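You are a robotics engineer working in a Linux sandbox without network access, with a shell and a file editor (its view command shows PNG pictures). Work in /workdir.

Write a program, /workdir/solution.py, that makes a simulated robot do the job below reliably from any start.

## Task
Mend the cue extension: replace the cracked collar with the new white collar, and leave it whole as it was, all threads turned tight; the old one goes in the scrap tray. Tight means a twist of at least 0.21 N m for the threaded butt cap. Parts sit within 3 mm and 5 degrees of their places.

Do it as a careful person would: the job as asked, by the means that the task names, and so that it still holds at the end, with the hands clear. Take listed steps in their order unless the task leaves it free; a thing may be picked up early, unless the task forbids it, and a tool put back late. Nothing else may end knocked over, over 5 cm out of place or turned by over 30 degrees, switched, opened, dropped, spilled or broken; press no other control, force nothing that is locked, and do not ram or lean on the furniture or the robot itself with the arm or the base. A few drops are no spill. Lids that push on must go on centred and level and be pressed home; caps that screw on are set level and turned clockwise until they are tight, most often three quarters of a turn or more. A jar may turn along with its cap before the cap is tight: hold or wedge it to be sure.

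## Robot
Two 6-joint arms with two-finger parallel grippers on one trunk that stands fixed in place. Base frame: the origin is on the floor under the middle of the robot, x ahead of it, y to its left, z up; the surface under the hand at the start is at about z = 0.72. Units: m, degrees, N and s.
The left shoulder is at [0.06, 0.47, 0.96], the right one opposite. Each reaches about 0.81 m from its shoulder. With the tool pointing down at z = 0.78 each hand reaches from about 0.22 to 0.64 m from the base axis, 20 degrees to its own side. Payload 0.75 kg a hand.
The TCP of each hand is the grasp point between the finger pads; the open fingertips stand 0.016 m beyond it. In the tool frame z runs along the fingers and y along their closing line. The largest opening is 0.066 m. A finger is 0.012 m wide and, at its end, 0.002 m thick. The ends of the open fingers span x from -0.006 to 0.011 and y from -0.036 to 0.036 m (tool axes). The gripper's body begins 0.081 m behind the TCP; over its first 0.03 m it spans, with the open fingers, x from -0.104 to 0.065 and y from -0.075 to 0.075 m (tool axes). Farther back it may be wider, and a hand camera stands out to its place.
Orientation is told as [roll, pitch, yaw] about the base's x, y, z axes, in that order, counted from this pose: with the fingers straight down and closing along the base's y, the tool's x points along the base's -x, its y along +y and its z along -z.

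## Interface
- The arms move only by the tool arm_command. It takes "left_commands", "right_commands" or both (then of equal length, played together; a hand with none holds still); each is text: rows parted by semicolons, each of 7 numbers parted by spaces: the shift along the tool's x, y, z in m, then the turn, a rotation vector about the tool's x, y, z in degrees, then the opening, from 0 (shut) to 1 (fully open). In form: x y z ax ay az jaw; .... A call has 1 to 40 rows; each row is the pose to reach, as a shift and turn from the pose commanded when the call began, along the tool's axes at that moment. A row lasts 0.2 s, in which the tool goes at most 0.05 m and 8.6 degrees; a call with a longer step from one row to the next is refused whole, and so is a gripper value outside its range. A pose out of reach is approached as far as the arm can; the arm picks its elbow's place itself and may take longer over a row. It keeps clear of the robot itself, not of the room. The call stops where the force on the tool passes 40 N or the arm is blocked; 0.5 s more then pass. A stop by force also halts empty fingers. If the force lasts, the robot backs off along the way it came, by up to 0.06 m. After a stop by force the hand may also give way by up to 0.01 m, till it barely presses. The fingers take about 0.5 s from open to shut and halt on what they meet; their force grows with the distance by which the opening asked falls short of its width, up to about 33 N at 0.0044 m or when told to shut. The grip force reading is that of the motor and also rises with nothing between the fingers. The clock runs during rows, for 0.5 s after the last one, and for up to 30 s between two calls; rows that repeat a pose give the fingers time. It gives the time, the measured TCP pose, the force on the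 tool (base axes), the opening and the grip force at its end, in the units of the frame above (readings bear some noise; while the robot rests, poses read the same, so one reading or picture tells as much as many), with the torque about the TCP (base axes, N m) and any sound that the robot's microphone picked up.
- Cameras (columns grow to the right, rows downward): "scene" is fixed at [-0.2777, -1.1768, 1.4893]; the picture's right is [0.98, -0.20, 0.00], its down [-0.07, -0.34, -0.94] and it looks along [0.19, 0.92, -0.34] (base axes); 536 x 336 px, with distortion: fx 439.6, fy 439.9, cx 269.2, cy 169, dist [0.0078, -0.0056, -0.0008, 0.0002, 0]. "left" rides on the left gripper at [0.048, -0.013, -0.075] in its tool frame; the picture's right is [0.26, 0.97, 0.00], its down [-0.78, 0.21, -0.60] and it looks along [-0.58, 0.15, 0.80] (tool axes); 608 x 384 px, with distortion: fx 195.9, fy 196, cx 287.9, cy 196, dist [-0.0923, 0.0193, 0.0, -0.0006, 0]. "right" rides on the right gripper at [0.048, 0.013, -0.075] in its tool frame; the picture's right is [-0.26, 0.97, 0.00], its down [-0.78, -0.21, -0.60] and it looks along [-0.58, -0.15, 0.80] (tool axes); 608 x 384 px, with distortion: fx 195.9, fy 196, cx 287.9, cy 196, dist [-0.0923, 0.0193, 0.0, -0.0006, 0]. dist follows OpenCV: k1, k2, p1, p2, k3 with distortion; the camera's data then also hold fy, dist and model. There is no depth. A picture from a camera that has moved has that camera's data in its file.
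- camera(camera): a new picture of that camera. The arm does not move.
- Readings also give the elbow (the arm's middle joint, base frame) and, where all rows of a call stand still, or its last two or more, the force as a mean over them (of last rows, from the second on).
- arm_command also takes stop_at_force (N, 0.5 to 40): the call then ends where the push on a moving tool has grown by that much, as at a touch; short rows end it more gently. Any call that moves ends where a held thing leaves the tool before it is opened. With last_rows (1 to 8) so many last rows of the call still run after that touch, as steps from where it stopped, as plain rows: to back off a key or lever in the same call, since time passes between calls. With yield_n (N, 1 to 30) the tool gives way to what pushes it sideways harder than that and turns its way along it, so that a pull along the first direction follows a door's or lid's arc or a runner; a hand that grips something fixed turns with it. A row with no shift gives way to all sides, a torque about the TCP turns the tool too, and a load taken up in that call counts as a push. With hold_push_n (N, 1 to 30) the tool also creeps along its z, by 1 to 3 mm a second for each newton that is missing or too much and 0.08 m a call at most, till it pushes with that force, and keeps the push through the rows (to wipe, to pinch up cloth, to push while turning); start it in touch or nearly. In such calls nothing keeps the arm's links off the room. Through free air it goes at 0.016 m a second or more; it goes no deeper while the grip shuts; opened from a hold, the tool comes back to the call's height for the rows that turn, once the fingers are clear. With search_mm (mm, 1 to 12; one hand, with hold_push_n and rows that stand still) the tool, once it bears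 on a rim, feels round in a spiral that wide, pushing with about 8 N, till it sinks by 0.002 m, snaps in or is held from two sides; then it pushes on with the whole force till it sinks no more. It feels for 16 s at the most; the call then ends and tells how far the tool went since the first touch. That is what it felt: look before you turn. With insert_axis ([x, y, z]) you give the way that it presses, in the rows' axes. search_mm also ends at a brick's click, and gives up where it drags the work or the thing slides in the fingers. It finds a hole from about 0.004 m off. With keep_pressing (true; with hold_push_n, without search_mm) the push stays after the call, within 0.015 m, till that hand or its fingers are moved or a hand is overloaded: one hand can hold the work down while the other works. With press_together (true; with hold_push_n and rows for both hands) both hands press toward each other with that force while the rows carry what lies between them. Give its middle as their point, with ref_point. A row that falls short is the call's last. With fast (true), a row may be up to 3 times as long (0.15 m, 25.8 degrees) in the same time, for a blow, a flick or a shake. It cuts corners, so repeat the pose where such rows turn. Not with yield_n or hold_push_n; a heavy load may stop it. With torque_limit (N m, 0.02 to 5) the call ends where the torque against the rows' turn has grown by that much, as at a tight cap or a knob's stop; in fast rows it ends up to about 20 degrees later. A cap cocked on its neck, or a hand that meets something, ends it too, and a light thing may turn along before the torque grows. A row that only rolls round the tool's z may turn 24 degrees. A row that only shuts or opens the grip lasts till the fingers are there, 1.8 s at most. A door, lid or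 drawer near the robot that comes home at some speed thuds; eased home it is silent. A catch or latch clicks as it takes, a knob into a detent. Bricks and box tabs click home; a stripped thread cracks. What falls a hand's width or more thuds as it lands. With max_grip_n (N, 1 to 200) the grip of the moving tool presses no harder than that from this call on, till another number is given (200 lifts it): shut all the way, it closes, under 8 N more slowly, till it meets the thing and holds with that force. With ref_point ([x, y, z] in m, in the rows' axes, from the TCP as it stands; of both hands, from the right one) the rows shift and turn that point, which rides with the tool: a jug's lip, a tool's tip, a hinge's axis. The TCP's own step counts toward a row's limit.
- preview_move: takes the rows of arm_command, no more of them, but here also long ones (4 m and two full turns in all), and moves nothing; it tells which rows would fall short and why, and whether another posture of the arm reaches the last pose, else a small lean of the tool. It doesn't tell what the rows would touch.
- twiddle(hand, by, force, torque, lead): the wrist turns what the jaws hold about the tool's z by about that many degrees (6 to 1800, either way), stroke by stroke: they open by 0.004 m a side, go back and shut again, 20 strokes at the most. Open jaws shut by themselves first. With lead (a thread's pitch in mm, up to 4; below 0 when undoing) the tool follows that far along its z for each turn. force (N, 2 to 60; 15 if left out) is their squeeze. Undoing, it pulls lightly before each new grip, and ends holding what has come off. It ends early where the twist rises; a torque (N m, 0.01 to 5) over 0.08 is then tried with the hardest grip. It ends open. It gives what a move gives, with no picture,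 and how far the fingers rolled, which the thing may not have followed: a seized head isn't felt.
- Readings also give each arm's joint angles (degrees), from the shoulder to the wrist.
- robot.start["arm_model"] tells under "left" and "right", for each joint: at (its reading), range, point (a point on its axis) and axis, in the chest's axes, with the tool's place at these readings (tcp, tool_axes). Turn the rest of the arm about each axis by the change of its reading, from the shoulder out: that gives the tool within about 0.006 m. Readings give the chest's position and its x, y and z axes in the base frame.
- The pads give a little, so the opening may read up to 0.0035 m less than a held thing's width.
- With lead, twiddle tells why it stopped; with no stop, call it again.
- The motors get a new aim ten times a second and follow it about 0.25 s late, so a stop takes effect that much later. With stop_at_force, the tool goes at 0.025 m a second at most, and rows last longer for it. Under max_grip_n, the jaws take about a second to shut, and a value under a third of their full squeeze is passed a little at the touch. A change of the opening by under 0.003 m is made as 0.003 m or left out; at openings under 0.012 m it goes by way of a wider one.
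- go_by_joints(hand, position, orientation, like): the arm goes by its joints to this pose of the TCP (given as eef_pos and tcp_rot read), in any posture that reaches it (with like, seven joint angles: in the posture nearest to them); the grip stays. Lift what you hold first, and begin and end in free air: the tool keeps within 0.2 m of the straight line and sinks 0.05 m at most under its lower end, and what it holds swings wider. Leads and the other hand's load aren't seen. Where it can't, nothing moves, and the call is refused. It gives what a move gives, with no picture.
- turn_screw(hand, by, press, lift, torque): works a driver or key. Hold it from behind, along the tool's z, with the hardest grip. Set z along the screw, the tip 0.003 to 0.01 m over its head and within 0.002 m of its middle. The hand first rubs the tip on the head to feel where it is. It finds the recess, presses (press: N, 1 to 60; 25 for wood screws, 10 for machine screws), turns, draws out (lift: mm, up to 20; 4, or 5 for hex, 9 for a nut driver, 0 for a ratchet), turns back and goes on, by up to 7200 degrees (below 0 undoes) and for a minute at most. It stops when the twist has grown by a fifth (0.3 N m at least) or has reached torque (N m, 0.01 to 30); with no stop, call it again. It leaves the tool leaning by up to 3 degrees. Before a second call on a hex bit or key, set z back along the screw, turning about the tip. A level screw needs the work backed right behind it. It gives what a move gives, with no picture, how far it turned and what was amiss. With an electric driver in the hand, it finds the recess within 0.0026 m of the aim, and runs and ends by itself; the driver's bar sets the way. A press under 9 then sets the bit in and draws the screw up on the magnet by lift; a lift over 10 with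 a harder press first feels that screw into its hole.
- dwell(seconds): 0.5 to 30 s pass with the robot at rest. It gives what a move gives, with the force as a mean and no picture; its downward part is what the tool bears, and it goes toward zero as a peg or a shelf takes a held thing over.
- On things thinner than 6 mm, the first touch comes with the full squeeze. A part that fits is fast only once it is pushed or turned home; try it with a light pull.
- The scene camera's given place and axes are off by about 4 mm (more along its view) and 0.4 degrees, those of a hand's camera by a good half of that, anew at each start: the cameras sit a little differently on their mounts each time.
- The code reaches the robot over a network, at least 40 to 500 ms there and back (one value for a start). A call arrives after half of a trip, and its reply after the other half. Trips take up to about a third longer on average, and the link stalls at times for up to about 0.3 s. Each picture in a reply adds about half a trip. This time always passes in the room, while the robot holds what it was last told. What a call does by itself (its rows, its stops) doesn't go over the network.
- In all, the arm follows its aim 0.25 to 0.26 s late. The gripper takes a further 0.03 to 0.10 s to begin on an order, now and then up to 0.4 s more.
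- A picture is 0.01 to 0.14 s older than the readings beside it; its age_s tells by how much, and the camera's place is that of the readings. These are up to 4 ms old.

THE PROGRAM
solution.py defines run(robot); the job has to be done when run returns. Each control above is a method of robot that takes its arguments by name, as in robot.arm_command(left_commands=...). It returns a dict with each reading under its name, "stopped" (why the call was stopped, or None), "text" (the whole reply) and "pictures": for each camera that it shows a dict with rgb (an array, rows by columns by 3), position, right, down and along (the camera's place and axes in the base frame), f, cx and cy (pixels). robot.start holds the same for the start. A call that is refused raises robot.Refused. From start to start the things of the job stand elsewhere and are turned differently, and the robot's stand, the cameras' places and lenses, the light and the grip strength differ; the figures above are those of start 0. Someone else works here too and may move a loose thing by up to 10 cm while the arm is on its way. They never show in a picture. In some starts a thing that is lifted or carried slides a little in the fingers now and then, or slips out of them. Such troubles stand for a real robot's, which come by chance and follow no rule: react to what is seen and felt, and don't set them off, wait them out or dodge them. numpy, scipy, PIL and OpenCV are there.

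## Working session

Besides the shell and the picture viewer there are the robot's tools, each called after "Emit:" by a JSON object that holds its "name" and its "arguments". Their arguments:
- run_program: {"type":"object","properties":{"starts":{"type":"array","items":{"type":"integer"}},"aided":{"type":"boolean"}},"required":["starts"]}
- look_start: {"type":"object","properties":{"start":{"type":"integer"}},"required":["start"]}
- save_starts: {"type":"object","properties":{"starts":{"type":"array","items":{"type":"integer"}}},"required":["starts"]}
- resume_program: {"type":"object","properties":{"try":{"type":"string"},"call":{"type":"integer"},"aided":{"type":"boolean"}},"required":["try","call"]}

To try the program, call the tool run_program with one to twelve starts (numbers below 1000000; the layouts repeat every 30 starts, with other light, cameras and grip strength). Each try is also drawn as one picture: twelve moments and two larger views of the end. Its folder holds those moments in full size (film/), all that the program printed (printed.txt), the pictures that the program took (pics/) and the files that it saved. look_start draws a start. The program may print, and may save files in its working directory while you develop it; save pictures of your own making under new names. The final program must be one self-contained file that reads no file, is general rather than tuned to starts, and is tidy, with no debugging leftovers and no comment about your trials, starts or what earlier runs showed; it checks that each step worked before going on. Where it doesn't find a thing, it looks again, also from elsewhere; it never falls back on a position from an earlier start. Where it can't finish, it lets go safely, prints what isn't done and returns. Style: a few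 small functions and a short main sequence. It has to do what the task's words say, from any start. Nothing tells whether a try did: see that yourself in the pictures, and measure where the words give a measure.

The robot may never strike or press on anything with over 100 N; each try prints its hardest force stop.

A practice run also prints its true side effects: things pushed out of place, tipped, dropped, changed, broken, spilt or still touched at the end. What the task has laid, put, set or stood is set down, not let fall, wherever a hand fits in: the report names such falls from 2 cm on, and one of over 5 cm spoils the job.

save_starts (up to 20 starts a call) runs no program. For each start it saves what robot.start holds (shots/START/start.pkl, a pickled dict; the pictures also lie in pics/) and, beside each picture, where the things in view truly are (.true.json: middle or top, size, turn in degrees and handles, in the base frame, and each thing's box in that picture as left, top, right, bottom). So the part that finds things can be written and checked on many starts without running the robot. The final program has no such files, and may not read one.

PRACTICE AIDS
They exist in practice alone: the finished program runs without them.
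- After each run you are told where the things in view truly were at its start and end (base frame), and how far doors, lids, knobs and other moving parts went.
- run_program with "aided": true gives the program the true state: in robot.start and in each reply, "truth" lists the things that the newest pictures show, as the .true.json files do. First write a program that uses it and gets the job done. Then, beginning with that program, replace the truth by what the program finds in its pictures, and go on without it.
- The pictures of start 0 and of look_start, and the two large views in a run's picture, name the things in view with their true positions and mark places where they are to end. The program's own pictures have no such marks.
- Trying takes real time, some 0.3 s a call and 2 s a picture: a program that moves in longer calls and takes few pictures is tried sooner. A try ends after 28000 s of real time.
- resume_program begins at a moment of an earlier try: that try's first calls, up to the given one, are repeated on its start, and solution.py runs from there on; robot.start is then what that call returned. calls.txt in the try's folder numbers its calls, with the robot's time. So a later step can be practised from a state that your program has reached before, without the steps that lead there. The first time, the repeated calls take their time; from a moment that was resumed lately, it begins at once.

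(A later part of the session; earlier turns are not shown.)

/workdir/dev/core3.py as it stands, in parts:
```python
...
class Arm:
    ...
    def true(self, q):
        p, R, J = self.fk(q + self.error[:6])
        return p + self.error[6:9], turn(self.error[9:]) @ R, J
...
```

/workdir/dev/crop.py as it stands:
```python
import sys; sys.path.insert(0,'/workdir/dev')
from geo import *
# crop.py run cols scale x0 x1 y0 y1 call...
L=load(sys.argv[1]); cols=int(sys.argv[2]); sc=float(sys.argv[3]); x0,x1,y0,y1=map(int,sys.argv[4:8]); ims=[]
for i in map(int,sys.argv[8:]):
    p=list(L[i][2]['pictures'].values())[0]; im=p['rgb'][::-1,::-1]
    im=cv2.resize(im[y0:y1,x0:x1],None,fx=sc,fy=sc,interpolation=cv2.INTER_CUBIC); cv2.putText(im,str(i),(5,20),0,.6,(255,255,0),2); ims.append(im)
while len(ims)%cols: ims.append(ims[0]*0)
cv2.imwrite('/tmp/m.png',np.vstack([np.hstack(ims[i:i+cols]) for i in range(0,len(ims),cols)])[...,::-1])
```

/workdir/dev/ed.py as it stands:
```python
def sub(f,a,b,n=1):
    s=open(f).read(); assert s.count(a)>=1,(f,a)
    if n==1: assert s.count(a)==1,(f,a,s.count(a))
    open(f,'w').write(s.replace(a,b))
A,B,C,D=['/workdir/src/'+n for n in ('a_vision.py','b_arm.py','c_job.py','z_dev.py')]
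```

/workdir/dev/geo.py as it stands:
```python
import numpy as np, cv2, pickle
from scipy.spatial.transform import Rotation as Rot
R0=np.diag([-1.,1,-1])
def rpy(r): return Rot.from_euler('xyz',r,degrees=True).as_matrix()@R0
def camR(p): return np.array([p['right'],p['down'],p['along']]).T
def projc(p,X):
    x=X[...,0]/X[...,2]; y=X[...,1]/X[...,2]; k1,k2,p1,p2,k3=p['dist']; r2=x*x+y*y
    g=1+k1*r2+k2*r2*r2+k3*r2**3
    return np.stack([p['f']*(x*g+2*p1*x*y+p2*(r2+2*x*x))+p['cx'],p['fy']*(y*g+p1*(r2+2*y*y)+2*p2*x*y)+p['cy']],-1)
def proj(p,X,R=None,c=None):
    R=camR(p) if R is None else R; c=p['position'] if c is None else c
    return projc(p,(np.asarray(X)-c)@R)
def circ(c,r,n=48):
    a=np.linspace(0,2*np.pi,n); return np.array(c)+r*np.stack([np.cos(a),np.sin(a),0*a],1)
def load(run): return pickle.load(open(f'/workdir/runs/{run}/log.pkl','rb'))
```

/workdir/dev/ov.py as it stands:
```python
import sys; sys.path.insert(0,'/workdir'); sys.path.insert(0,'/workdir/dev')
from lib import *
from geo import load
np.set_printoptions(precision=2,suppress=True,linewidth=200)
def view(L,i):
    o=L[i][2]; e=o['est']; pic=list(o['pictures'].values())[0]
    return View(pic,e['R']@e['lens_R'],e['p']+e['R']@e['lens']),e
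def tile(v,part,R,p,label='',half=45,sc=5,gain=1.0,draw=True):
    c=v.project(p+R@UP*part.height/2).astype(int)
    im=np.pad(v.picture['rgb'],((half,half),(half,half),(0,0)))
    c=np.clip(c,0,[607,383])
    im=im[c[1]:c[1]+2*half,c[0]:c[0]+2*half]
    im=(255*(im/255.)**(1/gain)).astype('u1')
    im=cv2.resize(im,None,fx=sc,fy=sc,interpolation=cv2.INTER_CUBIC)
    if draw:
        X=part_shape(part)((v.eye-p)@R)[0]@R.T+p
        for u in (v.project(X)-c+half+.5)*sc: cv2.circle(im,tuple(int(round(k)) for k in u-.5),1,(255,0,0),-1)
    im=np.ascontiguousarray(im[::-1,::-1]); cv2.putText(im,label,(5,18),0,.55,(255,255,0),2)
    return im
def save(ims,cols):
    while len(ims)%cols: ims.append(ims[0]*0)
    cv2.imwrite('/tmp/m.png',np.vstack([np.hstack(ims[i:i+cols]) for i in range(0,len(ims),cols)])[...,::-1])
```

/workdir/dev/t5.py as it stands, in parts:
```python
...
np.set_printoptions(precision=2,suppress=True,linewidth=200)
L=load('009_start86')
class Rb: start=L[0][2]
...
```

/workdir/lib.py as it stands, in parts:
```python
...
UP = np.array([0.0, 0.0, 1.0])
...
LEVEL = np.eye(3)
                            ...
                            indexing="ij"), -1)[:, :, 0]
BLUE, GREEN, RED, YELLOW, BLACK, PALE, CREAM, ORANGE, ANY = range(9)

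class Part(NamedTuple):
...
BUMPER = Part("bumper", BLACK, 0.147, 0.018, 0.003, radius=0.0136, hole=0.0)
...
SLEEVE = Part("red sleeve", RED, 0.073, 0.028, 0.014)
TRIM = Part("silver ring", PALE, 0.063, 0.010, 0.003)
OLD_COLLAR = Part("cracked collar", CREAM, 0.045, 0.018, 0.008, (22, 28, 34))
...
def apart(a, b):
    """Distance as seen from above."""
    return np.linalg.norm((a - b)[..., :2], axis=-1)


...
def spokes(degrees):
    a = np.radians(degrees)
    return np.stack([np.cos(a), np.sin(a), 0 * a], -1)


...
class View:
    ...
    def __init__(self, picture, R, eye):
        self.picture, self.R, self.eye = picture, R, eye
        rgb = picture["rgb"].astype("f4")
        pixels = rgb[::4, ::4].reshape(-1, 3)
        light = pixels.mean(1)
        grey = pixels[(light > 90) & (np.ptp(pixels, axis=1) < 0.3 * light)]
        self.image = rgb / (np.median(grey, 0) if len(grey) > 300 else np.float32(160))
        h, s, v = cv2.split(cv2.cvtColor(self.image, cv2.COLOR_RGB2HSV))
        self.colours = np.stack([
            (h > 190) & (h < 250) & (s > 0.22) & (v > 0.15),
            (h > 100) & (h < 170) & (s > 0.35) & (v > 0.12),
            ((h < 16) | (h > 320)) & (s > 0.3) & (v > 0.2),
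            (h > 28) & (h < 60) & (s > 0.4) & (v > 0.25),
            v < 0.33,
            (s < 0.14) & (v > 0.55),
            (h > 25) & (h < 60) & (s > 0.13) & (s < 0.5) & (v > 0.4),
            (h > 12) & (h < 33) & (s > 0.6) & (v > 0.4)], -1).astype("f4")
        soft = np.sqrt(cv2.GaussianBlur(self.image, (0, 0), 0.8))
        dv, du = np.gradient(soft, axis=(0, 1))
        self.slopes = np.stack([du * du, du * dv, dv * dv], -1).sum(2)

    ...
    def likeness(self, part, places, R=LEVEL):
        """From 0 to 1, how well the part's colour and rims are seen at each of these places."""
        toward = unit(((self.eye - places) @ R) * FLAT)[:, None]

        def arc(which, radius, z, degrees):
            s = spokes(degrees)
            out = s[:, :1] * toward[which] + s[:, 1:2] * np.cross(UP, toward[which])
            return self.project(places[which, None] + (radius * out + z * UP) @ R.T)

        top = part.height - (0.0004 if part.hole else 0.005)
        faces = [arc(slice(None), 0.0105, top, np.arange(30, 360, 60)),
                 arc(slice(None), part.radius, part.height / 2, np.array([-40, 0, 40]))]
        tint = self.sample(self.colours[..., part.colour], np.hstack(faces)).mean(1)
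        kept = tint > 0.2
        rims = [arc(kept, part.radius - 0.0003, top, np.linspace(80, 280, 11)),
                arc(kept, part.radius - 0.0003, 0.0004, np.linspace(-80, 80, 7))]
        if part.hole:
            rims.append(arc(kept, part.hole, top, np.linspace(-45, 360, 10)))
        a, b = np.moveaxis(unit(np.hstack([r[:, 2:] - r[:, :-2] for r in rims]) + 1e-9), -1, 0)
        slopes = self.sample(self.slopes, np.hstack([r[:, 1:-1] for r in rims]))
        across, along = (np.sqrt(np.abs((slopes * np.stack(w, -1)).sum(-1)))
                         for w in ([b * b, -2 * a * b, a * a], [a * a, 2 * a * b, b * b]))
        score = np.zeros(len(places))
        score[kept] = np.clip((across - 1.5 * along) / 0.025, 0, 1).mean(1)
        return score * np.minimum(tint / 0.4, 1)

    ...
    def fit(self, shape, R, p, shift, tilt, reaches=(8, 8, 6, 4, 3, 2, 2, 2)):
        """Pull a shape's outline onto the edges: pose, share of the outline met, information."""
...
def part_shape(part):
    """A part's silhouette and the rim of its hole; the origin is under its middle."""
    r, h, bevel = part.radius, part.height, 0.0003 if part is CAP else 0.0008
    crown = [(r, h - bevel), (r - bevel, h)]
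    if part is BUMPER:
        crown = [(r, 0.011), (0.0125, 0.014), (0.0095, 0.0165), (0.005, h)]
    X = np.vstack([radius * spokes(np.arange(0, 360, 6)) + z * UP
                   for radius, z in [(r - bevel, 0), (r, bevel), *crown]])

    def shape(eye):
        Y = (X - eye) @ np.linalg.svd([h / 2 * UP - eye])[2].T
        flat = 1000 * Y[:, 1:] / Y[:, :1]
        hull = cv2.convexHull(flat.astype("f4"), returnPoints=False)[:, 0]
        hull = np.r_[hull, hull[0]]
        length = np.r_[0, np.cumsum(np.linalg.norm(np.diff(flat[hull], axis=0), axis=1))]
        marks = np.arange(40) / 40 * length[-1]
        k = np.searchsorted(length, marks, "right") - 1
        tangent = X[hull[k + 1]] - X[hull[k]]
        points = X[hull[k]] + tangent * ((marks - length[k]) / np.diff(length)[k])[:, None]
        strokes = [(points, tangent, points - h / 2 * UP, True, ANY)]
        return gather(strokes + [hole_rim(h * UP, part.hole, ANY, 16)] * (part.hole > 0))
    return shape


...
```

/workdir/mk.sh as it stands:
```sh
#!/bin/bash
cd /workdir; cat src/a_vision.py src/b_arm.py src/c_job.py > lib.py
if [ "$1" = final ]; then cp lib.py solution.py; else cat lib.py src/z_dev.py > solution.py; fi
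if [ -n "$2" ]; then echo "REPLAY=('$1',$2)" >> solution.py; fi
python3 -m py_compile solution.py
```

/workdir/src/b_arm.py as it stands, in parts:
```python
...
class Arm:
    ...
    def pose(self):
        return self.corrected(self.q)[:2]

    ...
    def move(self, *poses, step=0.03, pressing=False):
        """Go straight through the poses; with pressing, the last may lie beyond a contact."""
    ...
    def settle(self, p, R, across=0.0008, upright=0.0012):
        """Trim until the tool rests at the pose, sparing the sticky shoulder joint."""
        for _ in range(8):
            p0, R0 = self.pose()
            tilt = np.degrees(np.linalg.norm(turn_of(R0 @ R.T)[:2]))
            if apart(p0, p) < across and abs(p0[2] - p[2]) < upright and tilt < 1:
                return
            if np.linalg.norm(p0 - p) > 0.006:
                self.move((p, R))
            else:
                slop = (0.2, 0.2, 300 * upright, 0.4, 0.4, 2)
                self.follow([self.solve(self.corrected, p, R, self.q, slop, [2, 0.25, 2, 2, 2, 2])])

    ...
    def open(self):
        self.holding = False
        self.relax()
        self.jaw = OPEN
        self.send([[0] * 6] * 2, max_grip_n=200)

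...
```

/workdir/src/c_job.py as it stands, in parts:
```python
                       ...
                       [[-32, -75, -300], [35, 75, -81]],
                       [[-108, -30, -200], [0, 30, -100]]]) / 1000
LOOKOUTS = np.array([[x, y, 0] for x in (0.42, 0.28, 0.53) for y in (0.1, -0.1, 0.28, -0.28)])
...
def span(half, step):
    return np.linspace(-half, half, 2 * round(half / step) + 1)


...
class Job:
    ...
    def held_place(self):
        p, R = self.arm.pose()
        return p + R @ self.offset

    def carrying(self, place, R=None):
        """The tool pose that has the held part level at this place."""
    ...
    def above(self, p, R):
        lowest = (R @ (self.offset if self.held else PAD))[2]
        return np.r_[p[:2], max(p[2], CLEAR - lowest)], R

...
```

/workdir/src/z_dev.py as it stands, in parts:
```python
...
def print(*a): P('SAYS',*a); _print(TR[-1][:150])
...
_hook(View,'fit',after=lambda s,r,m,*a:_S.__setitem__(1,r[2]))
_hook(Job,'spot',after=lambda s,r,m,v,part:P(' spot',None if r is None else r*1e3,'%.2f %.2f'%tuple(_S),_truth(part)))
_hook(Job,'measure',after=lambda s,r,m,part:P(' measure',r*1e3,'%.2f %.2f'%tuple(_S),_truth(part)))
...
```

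View /tmp/m.png

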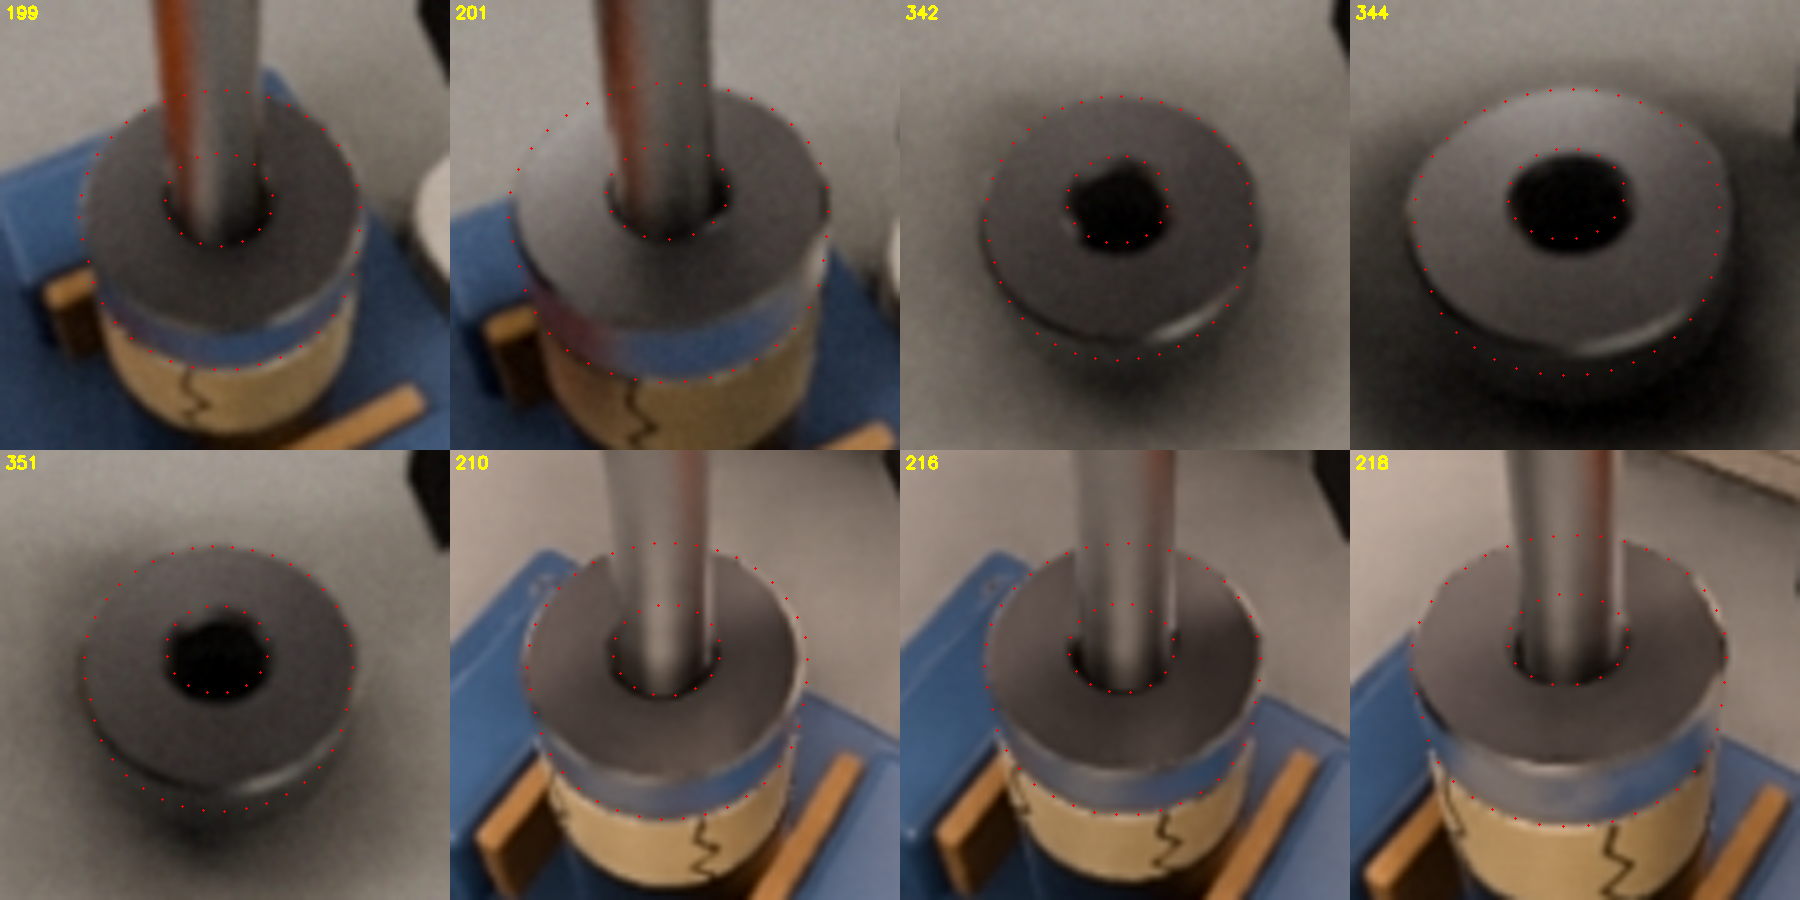

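```bash
cd /workdir; python3 - <<'E'
import sys; sys.path.insert(0,'/workdir/dev')
from ov import *
L=load('013_start59')
for i in (281,282,284,286,287,288,289,293,294,295,297,298):
    o=L[i][2]; print(i,o['right_eef_pos'],o['right_tcp_rot'],o['right_ft_force'],o['right_joint angles'],o['text'].split('\n')[-1][:200] if 'chest axes' not in o['text'].split('\n')[-1] else '')
print(L[295][1]); print(L[295][2]['text'])
E
python3 dev/crop.py 013_start59 2 1.3 0 608 0 384 280 283 285 296
```

```text
281 [0.5232, -0.2211, 0.9181] [-0.6, -24.7, 135.6] [-16.1, -5.0, -1.8] [19.9, 45.6, 0.0, 49.8, 22.5, 94.9, -115.7] 
282 [0.5252, -0.2221, 0.7719] [-0.9, -24.8, 135.1] [-2.6, -1.5, 3.2] [19.7, 56.0, 0.0, 58.6, 23.3, 76.8, -122.9] 
284 [0.5257, -0.221, 0.7555] [-1.4, -25.0, 135.2] [-3.7, -1.1, 8.2] [19.6, 57.7, 0.0, 58.6, 23.9, 74.9, -123.8] 
286 [0.5259, -0.2208, 0.7555] [-1.6, -25.0, 135.2] [0.6, -0.9, 11.1] [19.6, 57.7, 0.0, 58.7, 23.9, 74.8, -123.9] 
287 [0.5262, -0.2208, 0.7556] [-1.7, -24.9, 135.1] [-1.1, -0.5, 13.4] [19.6, 57.6, 0.0, 58.9, 24.0, 74.5, -123.9] 
288 [0.5259, -0.2212, 0.7556] [-1.6, -24.9, 134.9] [7.4, 0.7, 15.0] [19.6, 57.5, 0.0, 59.0, 24.0, 74.5, -123.7] 
289 [0.5259, -0.2226, 0.7559] [-1.4, -24.5, 133.9] [6.0, 0.2, 17.9] [19.5, 57.0, 0.0, 59.9, 23.7, 73.8, -123.0] 
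293 [0.5263, -0.2223, 0.7557] [-2.0, -24.6, 133.2] [-9.9, -7.0, 31.5] [19.4, 56.5, 0.0, 60.9, 24.4, 72.6, -122.9] 
294 [0.5262, -0.2224, 0.7558] [-1.9, -24.6, 133.1] [-10.2, -8.0, 29.5] [19.4, 56.6, 0.0, 60.9, 24.4, 72.7, -122.8] 
295 [0.5192, -0.2275, 0.757] [4.0, -23.1, 125.6] [5.4, 1.5, -4.9] [20.0, 56.1, 0.0, 61.2, 21.7, 74.5, -114.6] 
297 [0.5178, -0.2269, 0.9306] [4.5, -23.3, 126.2] [1.4, 0.4, -5.5] [20.1, 43.9, 0.0, 50.1, 21.1, 96.9, -106.6] 
298 [0.2814, -0.1442, 0.9284] [1.3, -21.2, 56.2] [7.1, 8.1, -0.5] [54.9, 0.0, 0.0, 119.0, 2.7, 39.9, -3.3] 
{'right_commands': '-0.007310 -0.004625 -0.020060 1.045266 0.477070 -0.524832 0.000000;-0.010502 -0.004643 -0.026843 1.035253 0.471731 -0.550374 0.000000;-0.013693 -0.004660 -0.033626 1.024792 0.466514 -0.576842 0.000000;-0.016884 -0.004677 -0.040409 1.013872 0.461454 -0.604230 0.000000;-0.016884 -0.004677 -0.040409 1.013872 0.461454 -0.604230 0.000000'}
t: 364.2
left_eef_pos: [0.2574, 0.332, 1.0554]
left_tcp_rot: [0.1, -1.4, -35.1]
left_ft_force: [0.5, -0.2, 0.0]
left_wrist_torque: [0.0, -0.01, 0.0]
left_gripper_width: 0.066
left_gripper_force: 0.0
left_joint angles: [35.0, -23.3, 0.0, 114.0, 0.0, 87.9, -0.2]
left_elbow: [0.0079, 0.5069, 1.2591]
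right_eef_pos: [0.5192, -0.2275, 0.757]
right_tcp_rot: [4.0, -23.1, 125.6]
right_ft_force: [5.4, 1.5, -4.9]
right_wrist_torque: [0.09, -0.21, -0.13]
right_gripper_width: 0.0306
right_gripper_force: 33.2
right_joint angles: [20.0, 56.1, 0.0, 61.2, 21.7, 74.5, -114.6]
right_elbow: [0.325, -0.374, 1.0782]
right joints allow a turn about the tool's z of: [290.0, -60.0]
chest position: [0.0, 0.0, 0.9601]
chest axes: [[1.0, 0.0, 0.0], [0.0, 1.0, 0.0], [0.0, 0.0, 1.0]]
```

View /tmp/m.png

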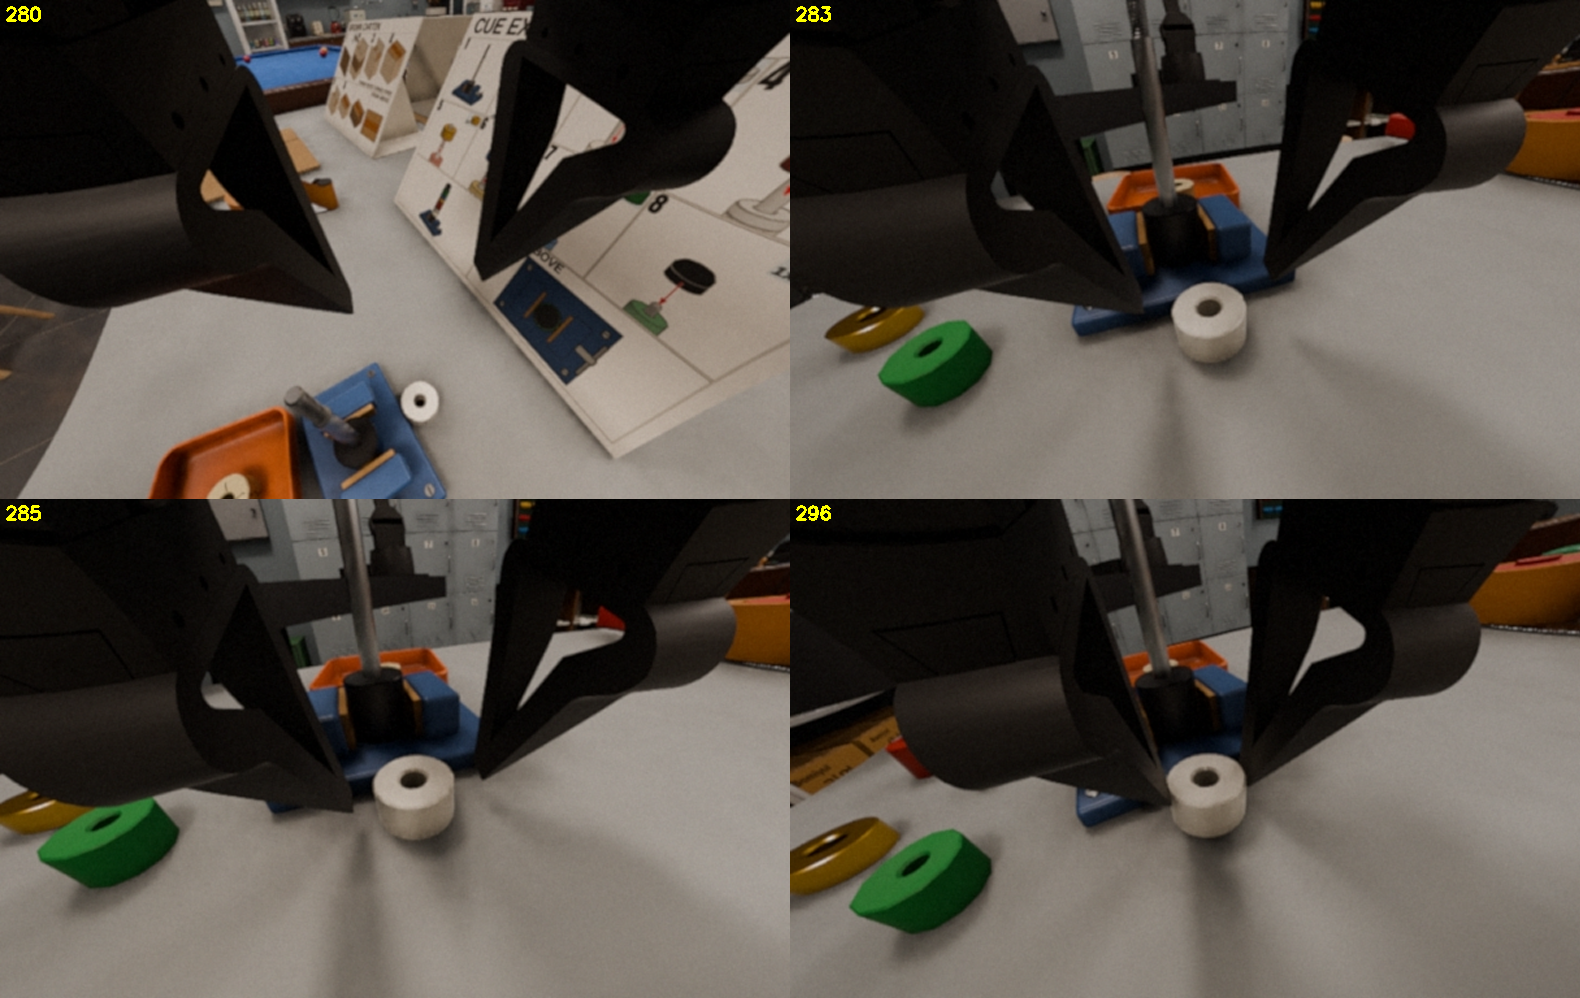

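```bash
cd /workdir; python3 - <<'E'
import sys; sys.path.insert(0,'/workdir/dev')
from ov import *
L=load('013_start59')
e=L[285][2]['est']; p,R=e['p'],e['R']
for z in (.1,.13,.156): print(z,(np.array([.4656,-.1836,z])-p)@R*1e3)
print(p,R)
for i in (10,13,280):
  for t in L[i][2]['truth']:
    if 'leaf' in t['name']: print(i,t)
import json,glob
for s in (29,4,0):
  for f in glob.glob('shots/%d/pics/*.true.json'%s):
    for t in json.load(open(f)) if isinstance(json.load(open(f)),list) else json.load(open(f)).get('things',[]):
        if 'cue ext' in t['name']: print(s,{k:v for k,v in t.items() if k!='box'})
E
ls runs/013_start59/film
```

```text
0.1 [-81.07   7.07 -42.84]
0.13 [-92.41   6.8  -70.61]
0.156 [-102.24    6.57  -94.68]
[ 0.51 -0.22  0.03] [[ 0.65 -0.71 -0.26]
 [-0.65 -0.7   0.27]
 [-0.38 -0.01 -0.93]]
10 {'name': 'cue extension leaflet', 'centre': [0.732, -0.311, 0.853], 'size': [0.42, 0.193, 0.265], 'yaw': -138.0, 'tilt': 0, 'foot_top_z': [0.72, 0.985]}
13 {'name': 'cue extension leaflet', 'centre': [0.732, -0.311, 0.853], 'size': [0.42, 0.193, 0.265], 'yaw': -138.0, 'tilt': 0, 'foot_top_z': [0.72, 0.985]}
280 {'name': 'cue extension leaflet', 'centre': [0.732, -0.311, 0.853], 'size': [0.42, 0.193, 0.265], 'yaw': -138.0, 'tilt': 0, 'foot_top_z': [0.72, 0.985]}
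00_0s.png
01_34s.png
02_68s.png
03_97s.png
04_140s.png
05_196s.png
06_274s.png
07_382s.png
08_523s.png
09_613s.png
10_718s.png
11_845s.png
```

View /workdir/runs/013_start59/film.png

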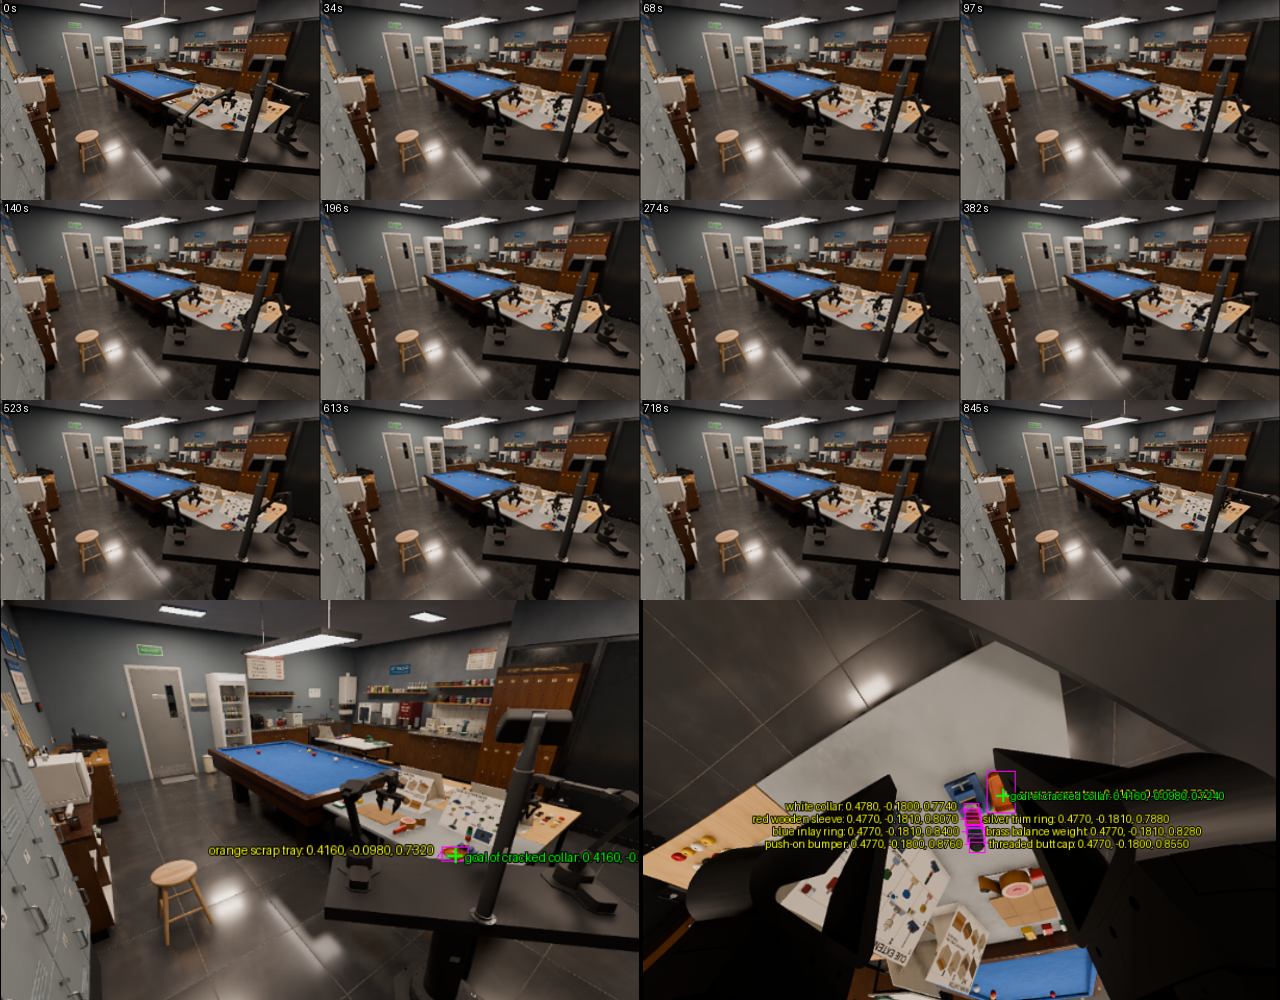

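```bash
cd /workdir; python3 - <<'E'
import sys; sys.path.insert(0,'/workdir/dev')
from ed import *
sub(A,"BLUE, GREEN, RED, YELLOW, BLACK, PALE, CREAM, ORANGE, ANY = range(9)","BLUE, GREEN, RED, YELLOW, BLACK, PALE, CREAM, ORANGE, MIRROR, ANY = range(10)")
sub(A,'TRIM = Part("silver ring", PALE, 0.063, 0.010, 0.003)','TRIM = Part("silver ring", MIRROR, 0.063, 0.010, 0.003)')
sub(A,'''            (h > 12) & (h < 33) & (s > 0.6) & (v > 0.4)], -1)''','''            (h > 12) & (h < 33) & (s > 0.6) & (v > 0.4),
            s < 0.3], -1)''')
sub(A,'''        rims = [arc(kept, part.radius - 0.0003, top, np.linspace(80, 280, 11)),
                arc(kept, part.radius - 0.0003, 0.0004, np.linspace(-80, 80, 7))]
''','''        near = top if part.colour == MIRROR else 0.0004  # a mirror's side looks like the table
        rims = [arc(kept, part.radius - 0.0003, top, np.linspace(80, 280, 11)),
                arc(kept, part.radius - 0.0003, near, np.linspace(-80, 80, 7))]
''')
sub(A,'''    crown = [(r, h - bevel), (r - bevel, h)]
    if part is BUMPER:
        crown = [(r, 0.011), (0.0125, 0.014), (0.0095, 0.0165), (0.005, h)]
    X = np.vstack([radius * spokes(np.arange(0, 360, 6)) + z * UP
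                   for radius, z in [(r - bevel, 0), (r, bevel), *crown]])
''','''    profile = [(r - bevel, 0), (r, bevel), (r, h - bevel), (r - bevel, h)]
    if part is BUMPER:
        profile[2:] = [(r, 0.011), (0.0125, 0.014), (0.0095, 0.0165), (0.005, h)]
    elif part.colour == MIRROR:
        profile = [(r - bevel / 2, h - bevel / 2)]
    X = np.vstack([radius * spokes(np.arange(0, 360, 6)) + z * UP for radius, z in profile])
''')
sub(A,"strokes = [(points, tangent, points - h / 2 * UP, True, ANY)]","strokes = [(points, tangent, points - X.mean(0), True, ANY)]")
sub(B,'''            if apart(p0, p) < across and abs(p0[2] - p[2]) < upright and tilt < 1:
''','''            if apart(p0, p) < across and abs(p0[2] - p[2]) < upright and tilt < 1 or self.push > 14:
''')
sub(C,"[[-108, -30, -200], [0, 30, -100]]","[[-110, -30, -200], [0, 30, -88]]")
sub(C,'''        p, R = self.arm.pose()
        if self.above(p, R)[0][2] > p[2] + 0.008:
            self.arm.move(self.above(p, R), step=step)
''','''        target = self.above(*self.arm.pose())
        for _ in range(3):
            if self.arm.pose()[0][2] < target[0][2] - 0.008:
                self.arm.move(target, step=step)
''')
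E
./mk.sh; python3 - <<'E'
import sys; sys.path.insert(0,'/workdir/dev')
from ov import *
import re
ims=[]
for run in ('009_start86','013_start30','013_start45','013_start53','013_start59'):
  L=load(run); step=''
  for l in open('/workdir/runs/%s/printed.txt'%run):
    if re.match(r'#\d+ (TAKE|PUT|SCRAP)',l): step=l
    if 'silver' in step and re.match(r'#\d+  (measure|hold|spot) \[',l):
        i=int(l.split()[0][1:]); v,e=view(L,i); s=l.split('at [')[1] if 'hold' in l else l.split('[')[1]
        p0=np.array(s.split(']')[0].split(),float)/1e3
        g=np.stack(np.meshgrid(span(.006,.0005),span(.006,.0005),span(.006,.001)),-1).reshape(-1,3)+p0
        sc=v.likeness(TRIM,g); R,p,sh,_=v.fit(part_shape(TRIM),LEVEL,g[sc.argmax()],.002,.01,(3,2,2,2))
        print(run[4:],i,l.split()[1],p0*1e3,'->',g[sc.argmax()]*1e3,p*1e3,'%.2f %.2f'%(sc.max(),sh),l.split('TRUE')[-1].strip())
        if 'spot' not in l: ims.append(tile(v,TRIM,R,p,str(i),half=40,sc=3))
save(ims,8)
E
```

```text
start86 201 spot [410.51  70.36  59.34] -> [412.01  68.86  53.34] [410.7   70.61  59.61] 0.80 0.86 [415.  60.  63.] t0
start86 204 measure [410.07  70.87  61.52] -> [409.57  71.87  62.52] [409.66  71.28  62.47] 0.73 0.80 [415.  60.  63.] t0
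start86 206 measure [409.58  71.29  62.11] -> [409.58  71.79  61.11] [409.38  71.77  62.26] 0.69 0.70 [415.  60.  63.] t0
start86 213 hold [408.85  72.57 174.43] -> [409.35  73.57 174.43] [408.64  73.1  174.99] 0.87 0.73 [414.  61. 175.] t0
start86 215 hold [280.88 252.63 179.62] -> [279.88 254.63 181.62] [280.5  253.17 180.28] 0.98 0.84 [286. 243. 177.] t1
start86 225 spot [282.27 248.37  -5.43] -> [284.27 247.37 -10.43] [282.82 248.02  -7.53] 0.99 0.98 [289. 239.   0.] t0
start86 337 spot [283.01 247.84  -8.73] -> [285.01 246.84 -14.73] [282.75 248.    -8.71] 1.00 1.00 [289. 239.   0.] t0
start86 340 measure [285.27 245.1   -4.14] -> [285.27 245.1   -5.14] [282.82 246.52  -0.76] 1.00 0.96 [289. 239.   0.] t0
start86 342 measure [285.47 244.23  -3.59] -> [284.47 245.23  -2.59] [283.55 245.59  -1.26] 1.00 0.96 [289. 239.   0.] t0
start86 345 hold [287.86 248.88  30.35] -> [288.86 248.88  29.35] [288.3  248.63  29.99] 0.99 0.91 [295. 240.  30.] t0
start86 348 hold [411.98  74.18 165.9 ] -> [412.98  74.18 164.9 ] [412.47  73.82 165.46] 0.83 0.73 [417.  62. 167.] t1
start86 355 hold [410.45  71.08 164.68] -> [411.45  70.08 162.68] [411.06  70.44 163.99] 0.84 0.80 [416.  59. 166.] t0
start86 365 spot [410.21  70.96  59.98] -> [411.21  71.46  58.98] [409.79  71.27  61.89] 0.82 0.75 [415.  60.  63.] t0
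start30 207 spot [403.01 -39.99  67.  ] -> [401.51 -40.49  68.  ] [402.11 -40.42  67.4 ] 0.81 0.70 [415. -40.  63.] t0
start30 213 spot [403.71 -39.29  64.  ] -> [401.21 -40.29  70.  ] [402.62 -40.13  67.28] 0.77 0.70 [415. -40.  63.] t0
start30 216 measure [403.87 -38.88  61.55] -> [404.87 -38.38  59.55] [404.39 -38.63  61.32] 0.80 0.73 [415. -40.  63.] t0
start30 218 measure [403.9  -39.32  61.75] -> [405.9  -37.82  58.75] [404.82 -38.4   60.78] 0.69 0.59 [415. -40.  63.] t0
start30 222 hold [403.83 -40.82 170.11] -> [404.83 -40.82 170.11] [404.83 -40.03 169.11] 0.76 0.75 [414. -41. 171.] t1
start30 224 hold [244.29 -10.59 179.25] -> [243.79 -10.09 179.25] [244.18 -10.68 179.47] 0.87 0.77 [255.  -9. 179.] t1
start30 235 spot [245.07 -10.43   0.  ] -> [244.07 -12.43   6.  ] [243.46 -13.15  10.24] 1.00 0.96 [257.  -9.   0.] t0
start30 338 spot [245.05 -10.76   0.  ] -> [243.55 -11.76   5.  ] [243.31 -12.86   9.4 ] 1.00 0.93 [257.  -9.   0.] t0
start30 341 measure [244.67 -12.42   0.91] -> [244.67 -11.92   0.91] [244.85 -11.84   0.3 ] 0.93 0.82 [257.  -9.   0.] t0
start30 343 measure [244.88 -10.99  -0.45] -> [245.88  -8.49  -3.45] [244.78 -11.45   0.13] 0.90 0.84 [257.  -9.   0.] t0
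start30 347 hold [242.89 -15.18  26.74] -> [242.89 -16.18  27.74] [242.76 -15.84  27.36] 0.90 0.86 [255. -12.  26.] t0
start30 350 hold [404.32 -41.41 176.11] -> [404.32 -42.41 176.11] [404.36 -41.4  175.86] 0.81 0.68 [415. -41. 176.] t0
start30 357 hold [404.72 -38.61 163.77] -> [406.72 -37.11 161.77] [405.57 -37.79 162.76] 0.81 0.77 [415. -39. 164.] t0
start30 372 spot [405.11 -40.69  61.  ] -> [402.61 -40.19  66.  ] [402.01 -41.1   68.49] 0.78 0.50 [415. -41.  63.] t0
start45 206 spot [397.05 -38.85  61.  ] -> [397.05 -38.85  66.  ] [396.04 -38.1   62.85] 0.71 0.79 [415. -41.  63.] t0
start45 209 measure [395.65 -38.07  61.71] -> [395.15 -38.07  60.71] [395.3  -38.26  61.98] 0.74 0.62 [415. -41.  63.] t0
start45 211 measure [395.53 -37.81  61.83] -> [398.03 -36.31  57.83] [396.06 -37.63  61.5 ] 0.71 0.55 [415. -41.  63.] t0
start45 214 hold [393.64 -39.84 169.76] -> [396.64 -38.34 166.76] [394.39 -39.38 169.12] 0.77 0.70 [413. -43. 171.] t0
start45 216 hold [292.21  35.61 176.25] -> [292.71  35.61 176.25] [292.52  36.04 175.9 ] 0.82 0.84 [308.  27. 178.] t0
start45 227 spot [293.56  39.94   0.  ] -> [292.06  37.94   4.  ] [291.23  38.17   7.06] 1.00 0.96 [309.  32.   0.] t0
start45 409 spot [293.37  40.87   0.  ] -> [291.87  38.37   6.  ] [291.64  38.26   8.55] 0.95 0.98 [309.  32.   0.] t0
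start45 412 measure [293.47  39.9   -0.3 ] -> [293.97  39.4   -0.3 ] [292.74  39.03   1.4 ] 0.92 0.88 [309.  32.   0.] t0
start45 414 measure [295.67  41.91  -3.55] -> [294.17  40.41  -1.55] [294.26  40.11  -1.31] 0.84 0.86 [309.  32.   0.] t0
start45 425 hold [290.67  38.61  15.76] -> [290.17  37.11  16.76] [290.25  38.14  16.44] 0.88 0.82 [306.  31.  17.] t1
start45 428 hold [399.47 -36.36 179.34] -> [399.97 -36.36 179.34] [399.77 -36.11 179.12] 0.82 0.75 [418. -39. 180.] t0
start45 437 hold [396.48 -38.13 164.78] -> [395.98 -38.63 165.78] [396.25 -38.15 165.12] 0.86 0.80 [415. -41. 166.] t0
start45 447 spot [397.05 -38.85  60.  ] -> [394.55 -40.35  64.  ] [393.3  -39.6   67.08] 0.69 0.66 [415. -41.  63.] t0
start53 212 spot [508.72 129.09  60.  ] -> [507.72 130.09  64.  ] [509.03 130.01  63.35] 0.88 0.89 [515. 110.  63.] t0
start53 215 measure [509.37 129.81  62.01] -> [507.37 131.31  66.01] [508.97 130.14  63.03] 0.71 0.80 [515. 110.  63.] t0
start53 217 measure [509.47 129.71  61.6 ] -> [508.97 129.71  61.6 ] [509.37 129.8   62.01] 0.66 0.70 [515. 110.  63.] t0
start53 220 hold [508.7  129.42 171.74] -> [508.7  129.42 171.74] [508.97 129.27 171.59] 1.00 0.91 [515. 109. 172.] t0
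start53 222 hold [315.95 168.72 180.53] -> [314.45 169.72 182.53] [314.96 169.5  181.91] 0.86 0.70 [320. 145. 180.] t1
start53 233 spot [316.02 169.1    0.  ] -> [314.52 169.1    2.  ] [316.35 166.9   -3.55] 0.76 0.82 [321. 144.   0.] t0
start59 196 spot [ 464.9  -185.05   64.  ] -> [ 463.9  -186.55   65.  ] [ 462.95 -185.41   67.67] 0.75 0.77 [ 478. -181.   63.] t0
start59 199 measure [ 466.08 -183.79   60.51] -> [ 468.58 -183.29   55.51] [ 466.95 -183.62   59.58] 0.70 0.70 [ 478. -181.   63.] t0
start59 201 measure [ 464.84 -184.44   62.87] -> [ 469.34 -183.44   56.87] [ 467.23 -184.07   59.71] 0.62 0.54 [ 478. -181.   63.] t0
start59 205 hold [ 465.03 -182.44  170.7 ] -> [ 464.53 -182.94  171.7 ] [ 464.37 -182.7   171.43] 0.84 0.89 [ 477. -179.  172.] t0
start59 207 hold [ 365.43 -373.42  178.63] -> [ 365.93 -372.42  177.63] [ 364.57 -373.39  179.32] 0.78 0.80 [ 372. -367.  180.] t1
start59 217 spot [ 364.31 -370.16    0.  ] -> [ 364.31 -370.66    3.  ] [ 364.7  -371.01   -1.04] 0.96 0.95 [ 371. -366.    0.] t0
start59 333 spot [ 364.74 -370.5     0.  ] -> [ 365.24 -370.5    -5.  ] [ 364.5  -370.97   -4.2 ] 0.95 0.93 [ 371. -366.    0.] t0
start59 339 spot [ 363.58 -370.21    0.  ] -> [ 366.08 -370.21   -6.  ] [ 364.94 -371.12   -4.39] 0.96 0.95 [ 371. -366.    0.] t0
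start59 342 measure [ 366.44 -369.34   -5.26] -> [ 365.44 -369.84   -5.26] [ 363.52 -371.65   -0.5 ] 0.96 0.68 [ 371. -366.    0.] t0
start59 344 measure [ 367.42 -368.68   -4.66] -> [ 363.42 -372.68    0.34] [ 363.44 -372.51    0.72] 0.95 0.86 [ 371. -366.    0.] t0
start59 348 spot [ 362.26 -370.88    0.  ] -> [ 360.76 -370.88    6.  ] [ 363.24 -370.86    1.69] 0.93 0.89 [ 371. -366.    0.] t0
start59 351 measure [ 366.41 -369.92   -4.63] -> [ 361.91 -373.42    1.37] [ 362.51 -372.43    1.37] 0.90 0.64 [ 371. -366.    0.] t0
start59 353 measure [ 362.99 -372.46    0.86] -> [ 361.99 -372.96    1.86] [ 362.54 -372.87    1.55] 0.98 0.73 [ 371. -366.    0.] t0
start59 364 hold [ 363.52 -371.82   32.23] -> [ 361.02 -373.82   35.23] [ 362.56 -372.57   33.5 ] 0.81 0.79 [ 372. -365.   31.] t0
start59 367 hold [ 465.88 -182.    168.4 ] -> [ 466.38 -182.    167.4 ] [ 465.25 -182.28  169.12] 0.84 0.95 [ 478. -178.  169.] t1
start59 376 hold [ 465.13 -184.04  164.06] -> [ 463.63 -185.04  166.06] [ 464.16 -184.43  165.13] 0.83 0.86 [ 477. -180.  165.] t0
start59 386 spot [ 464.9  -185.05   60.  ] -> [ 467.4  -185.05   57.  ] [ 466.26 -184.66   59.73] 0.72 0.75 [ 477. -181.   63.] t0
```

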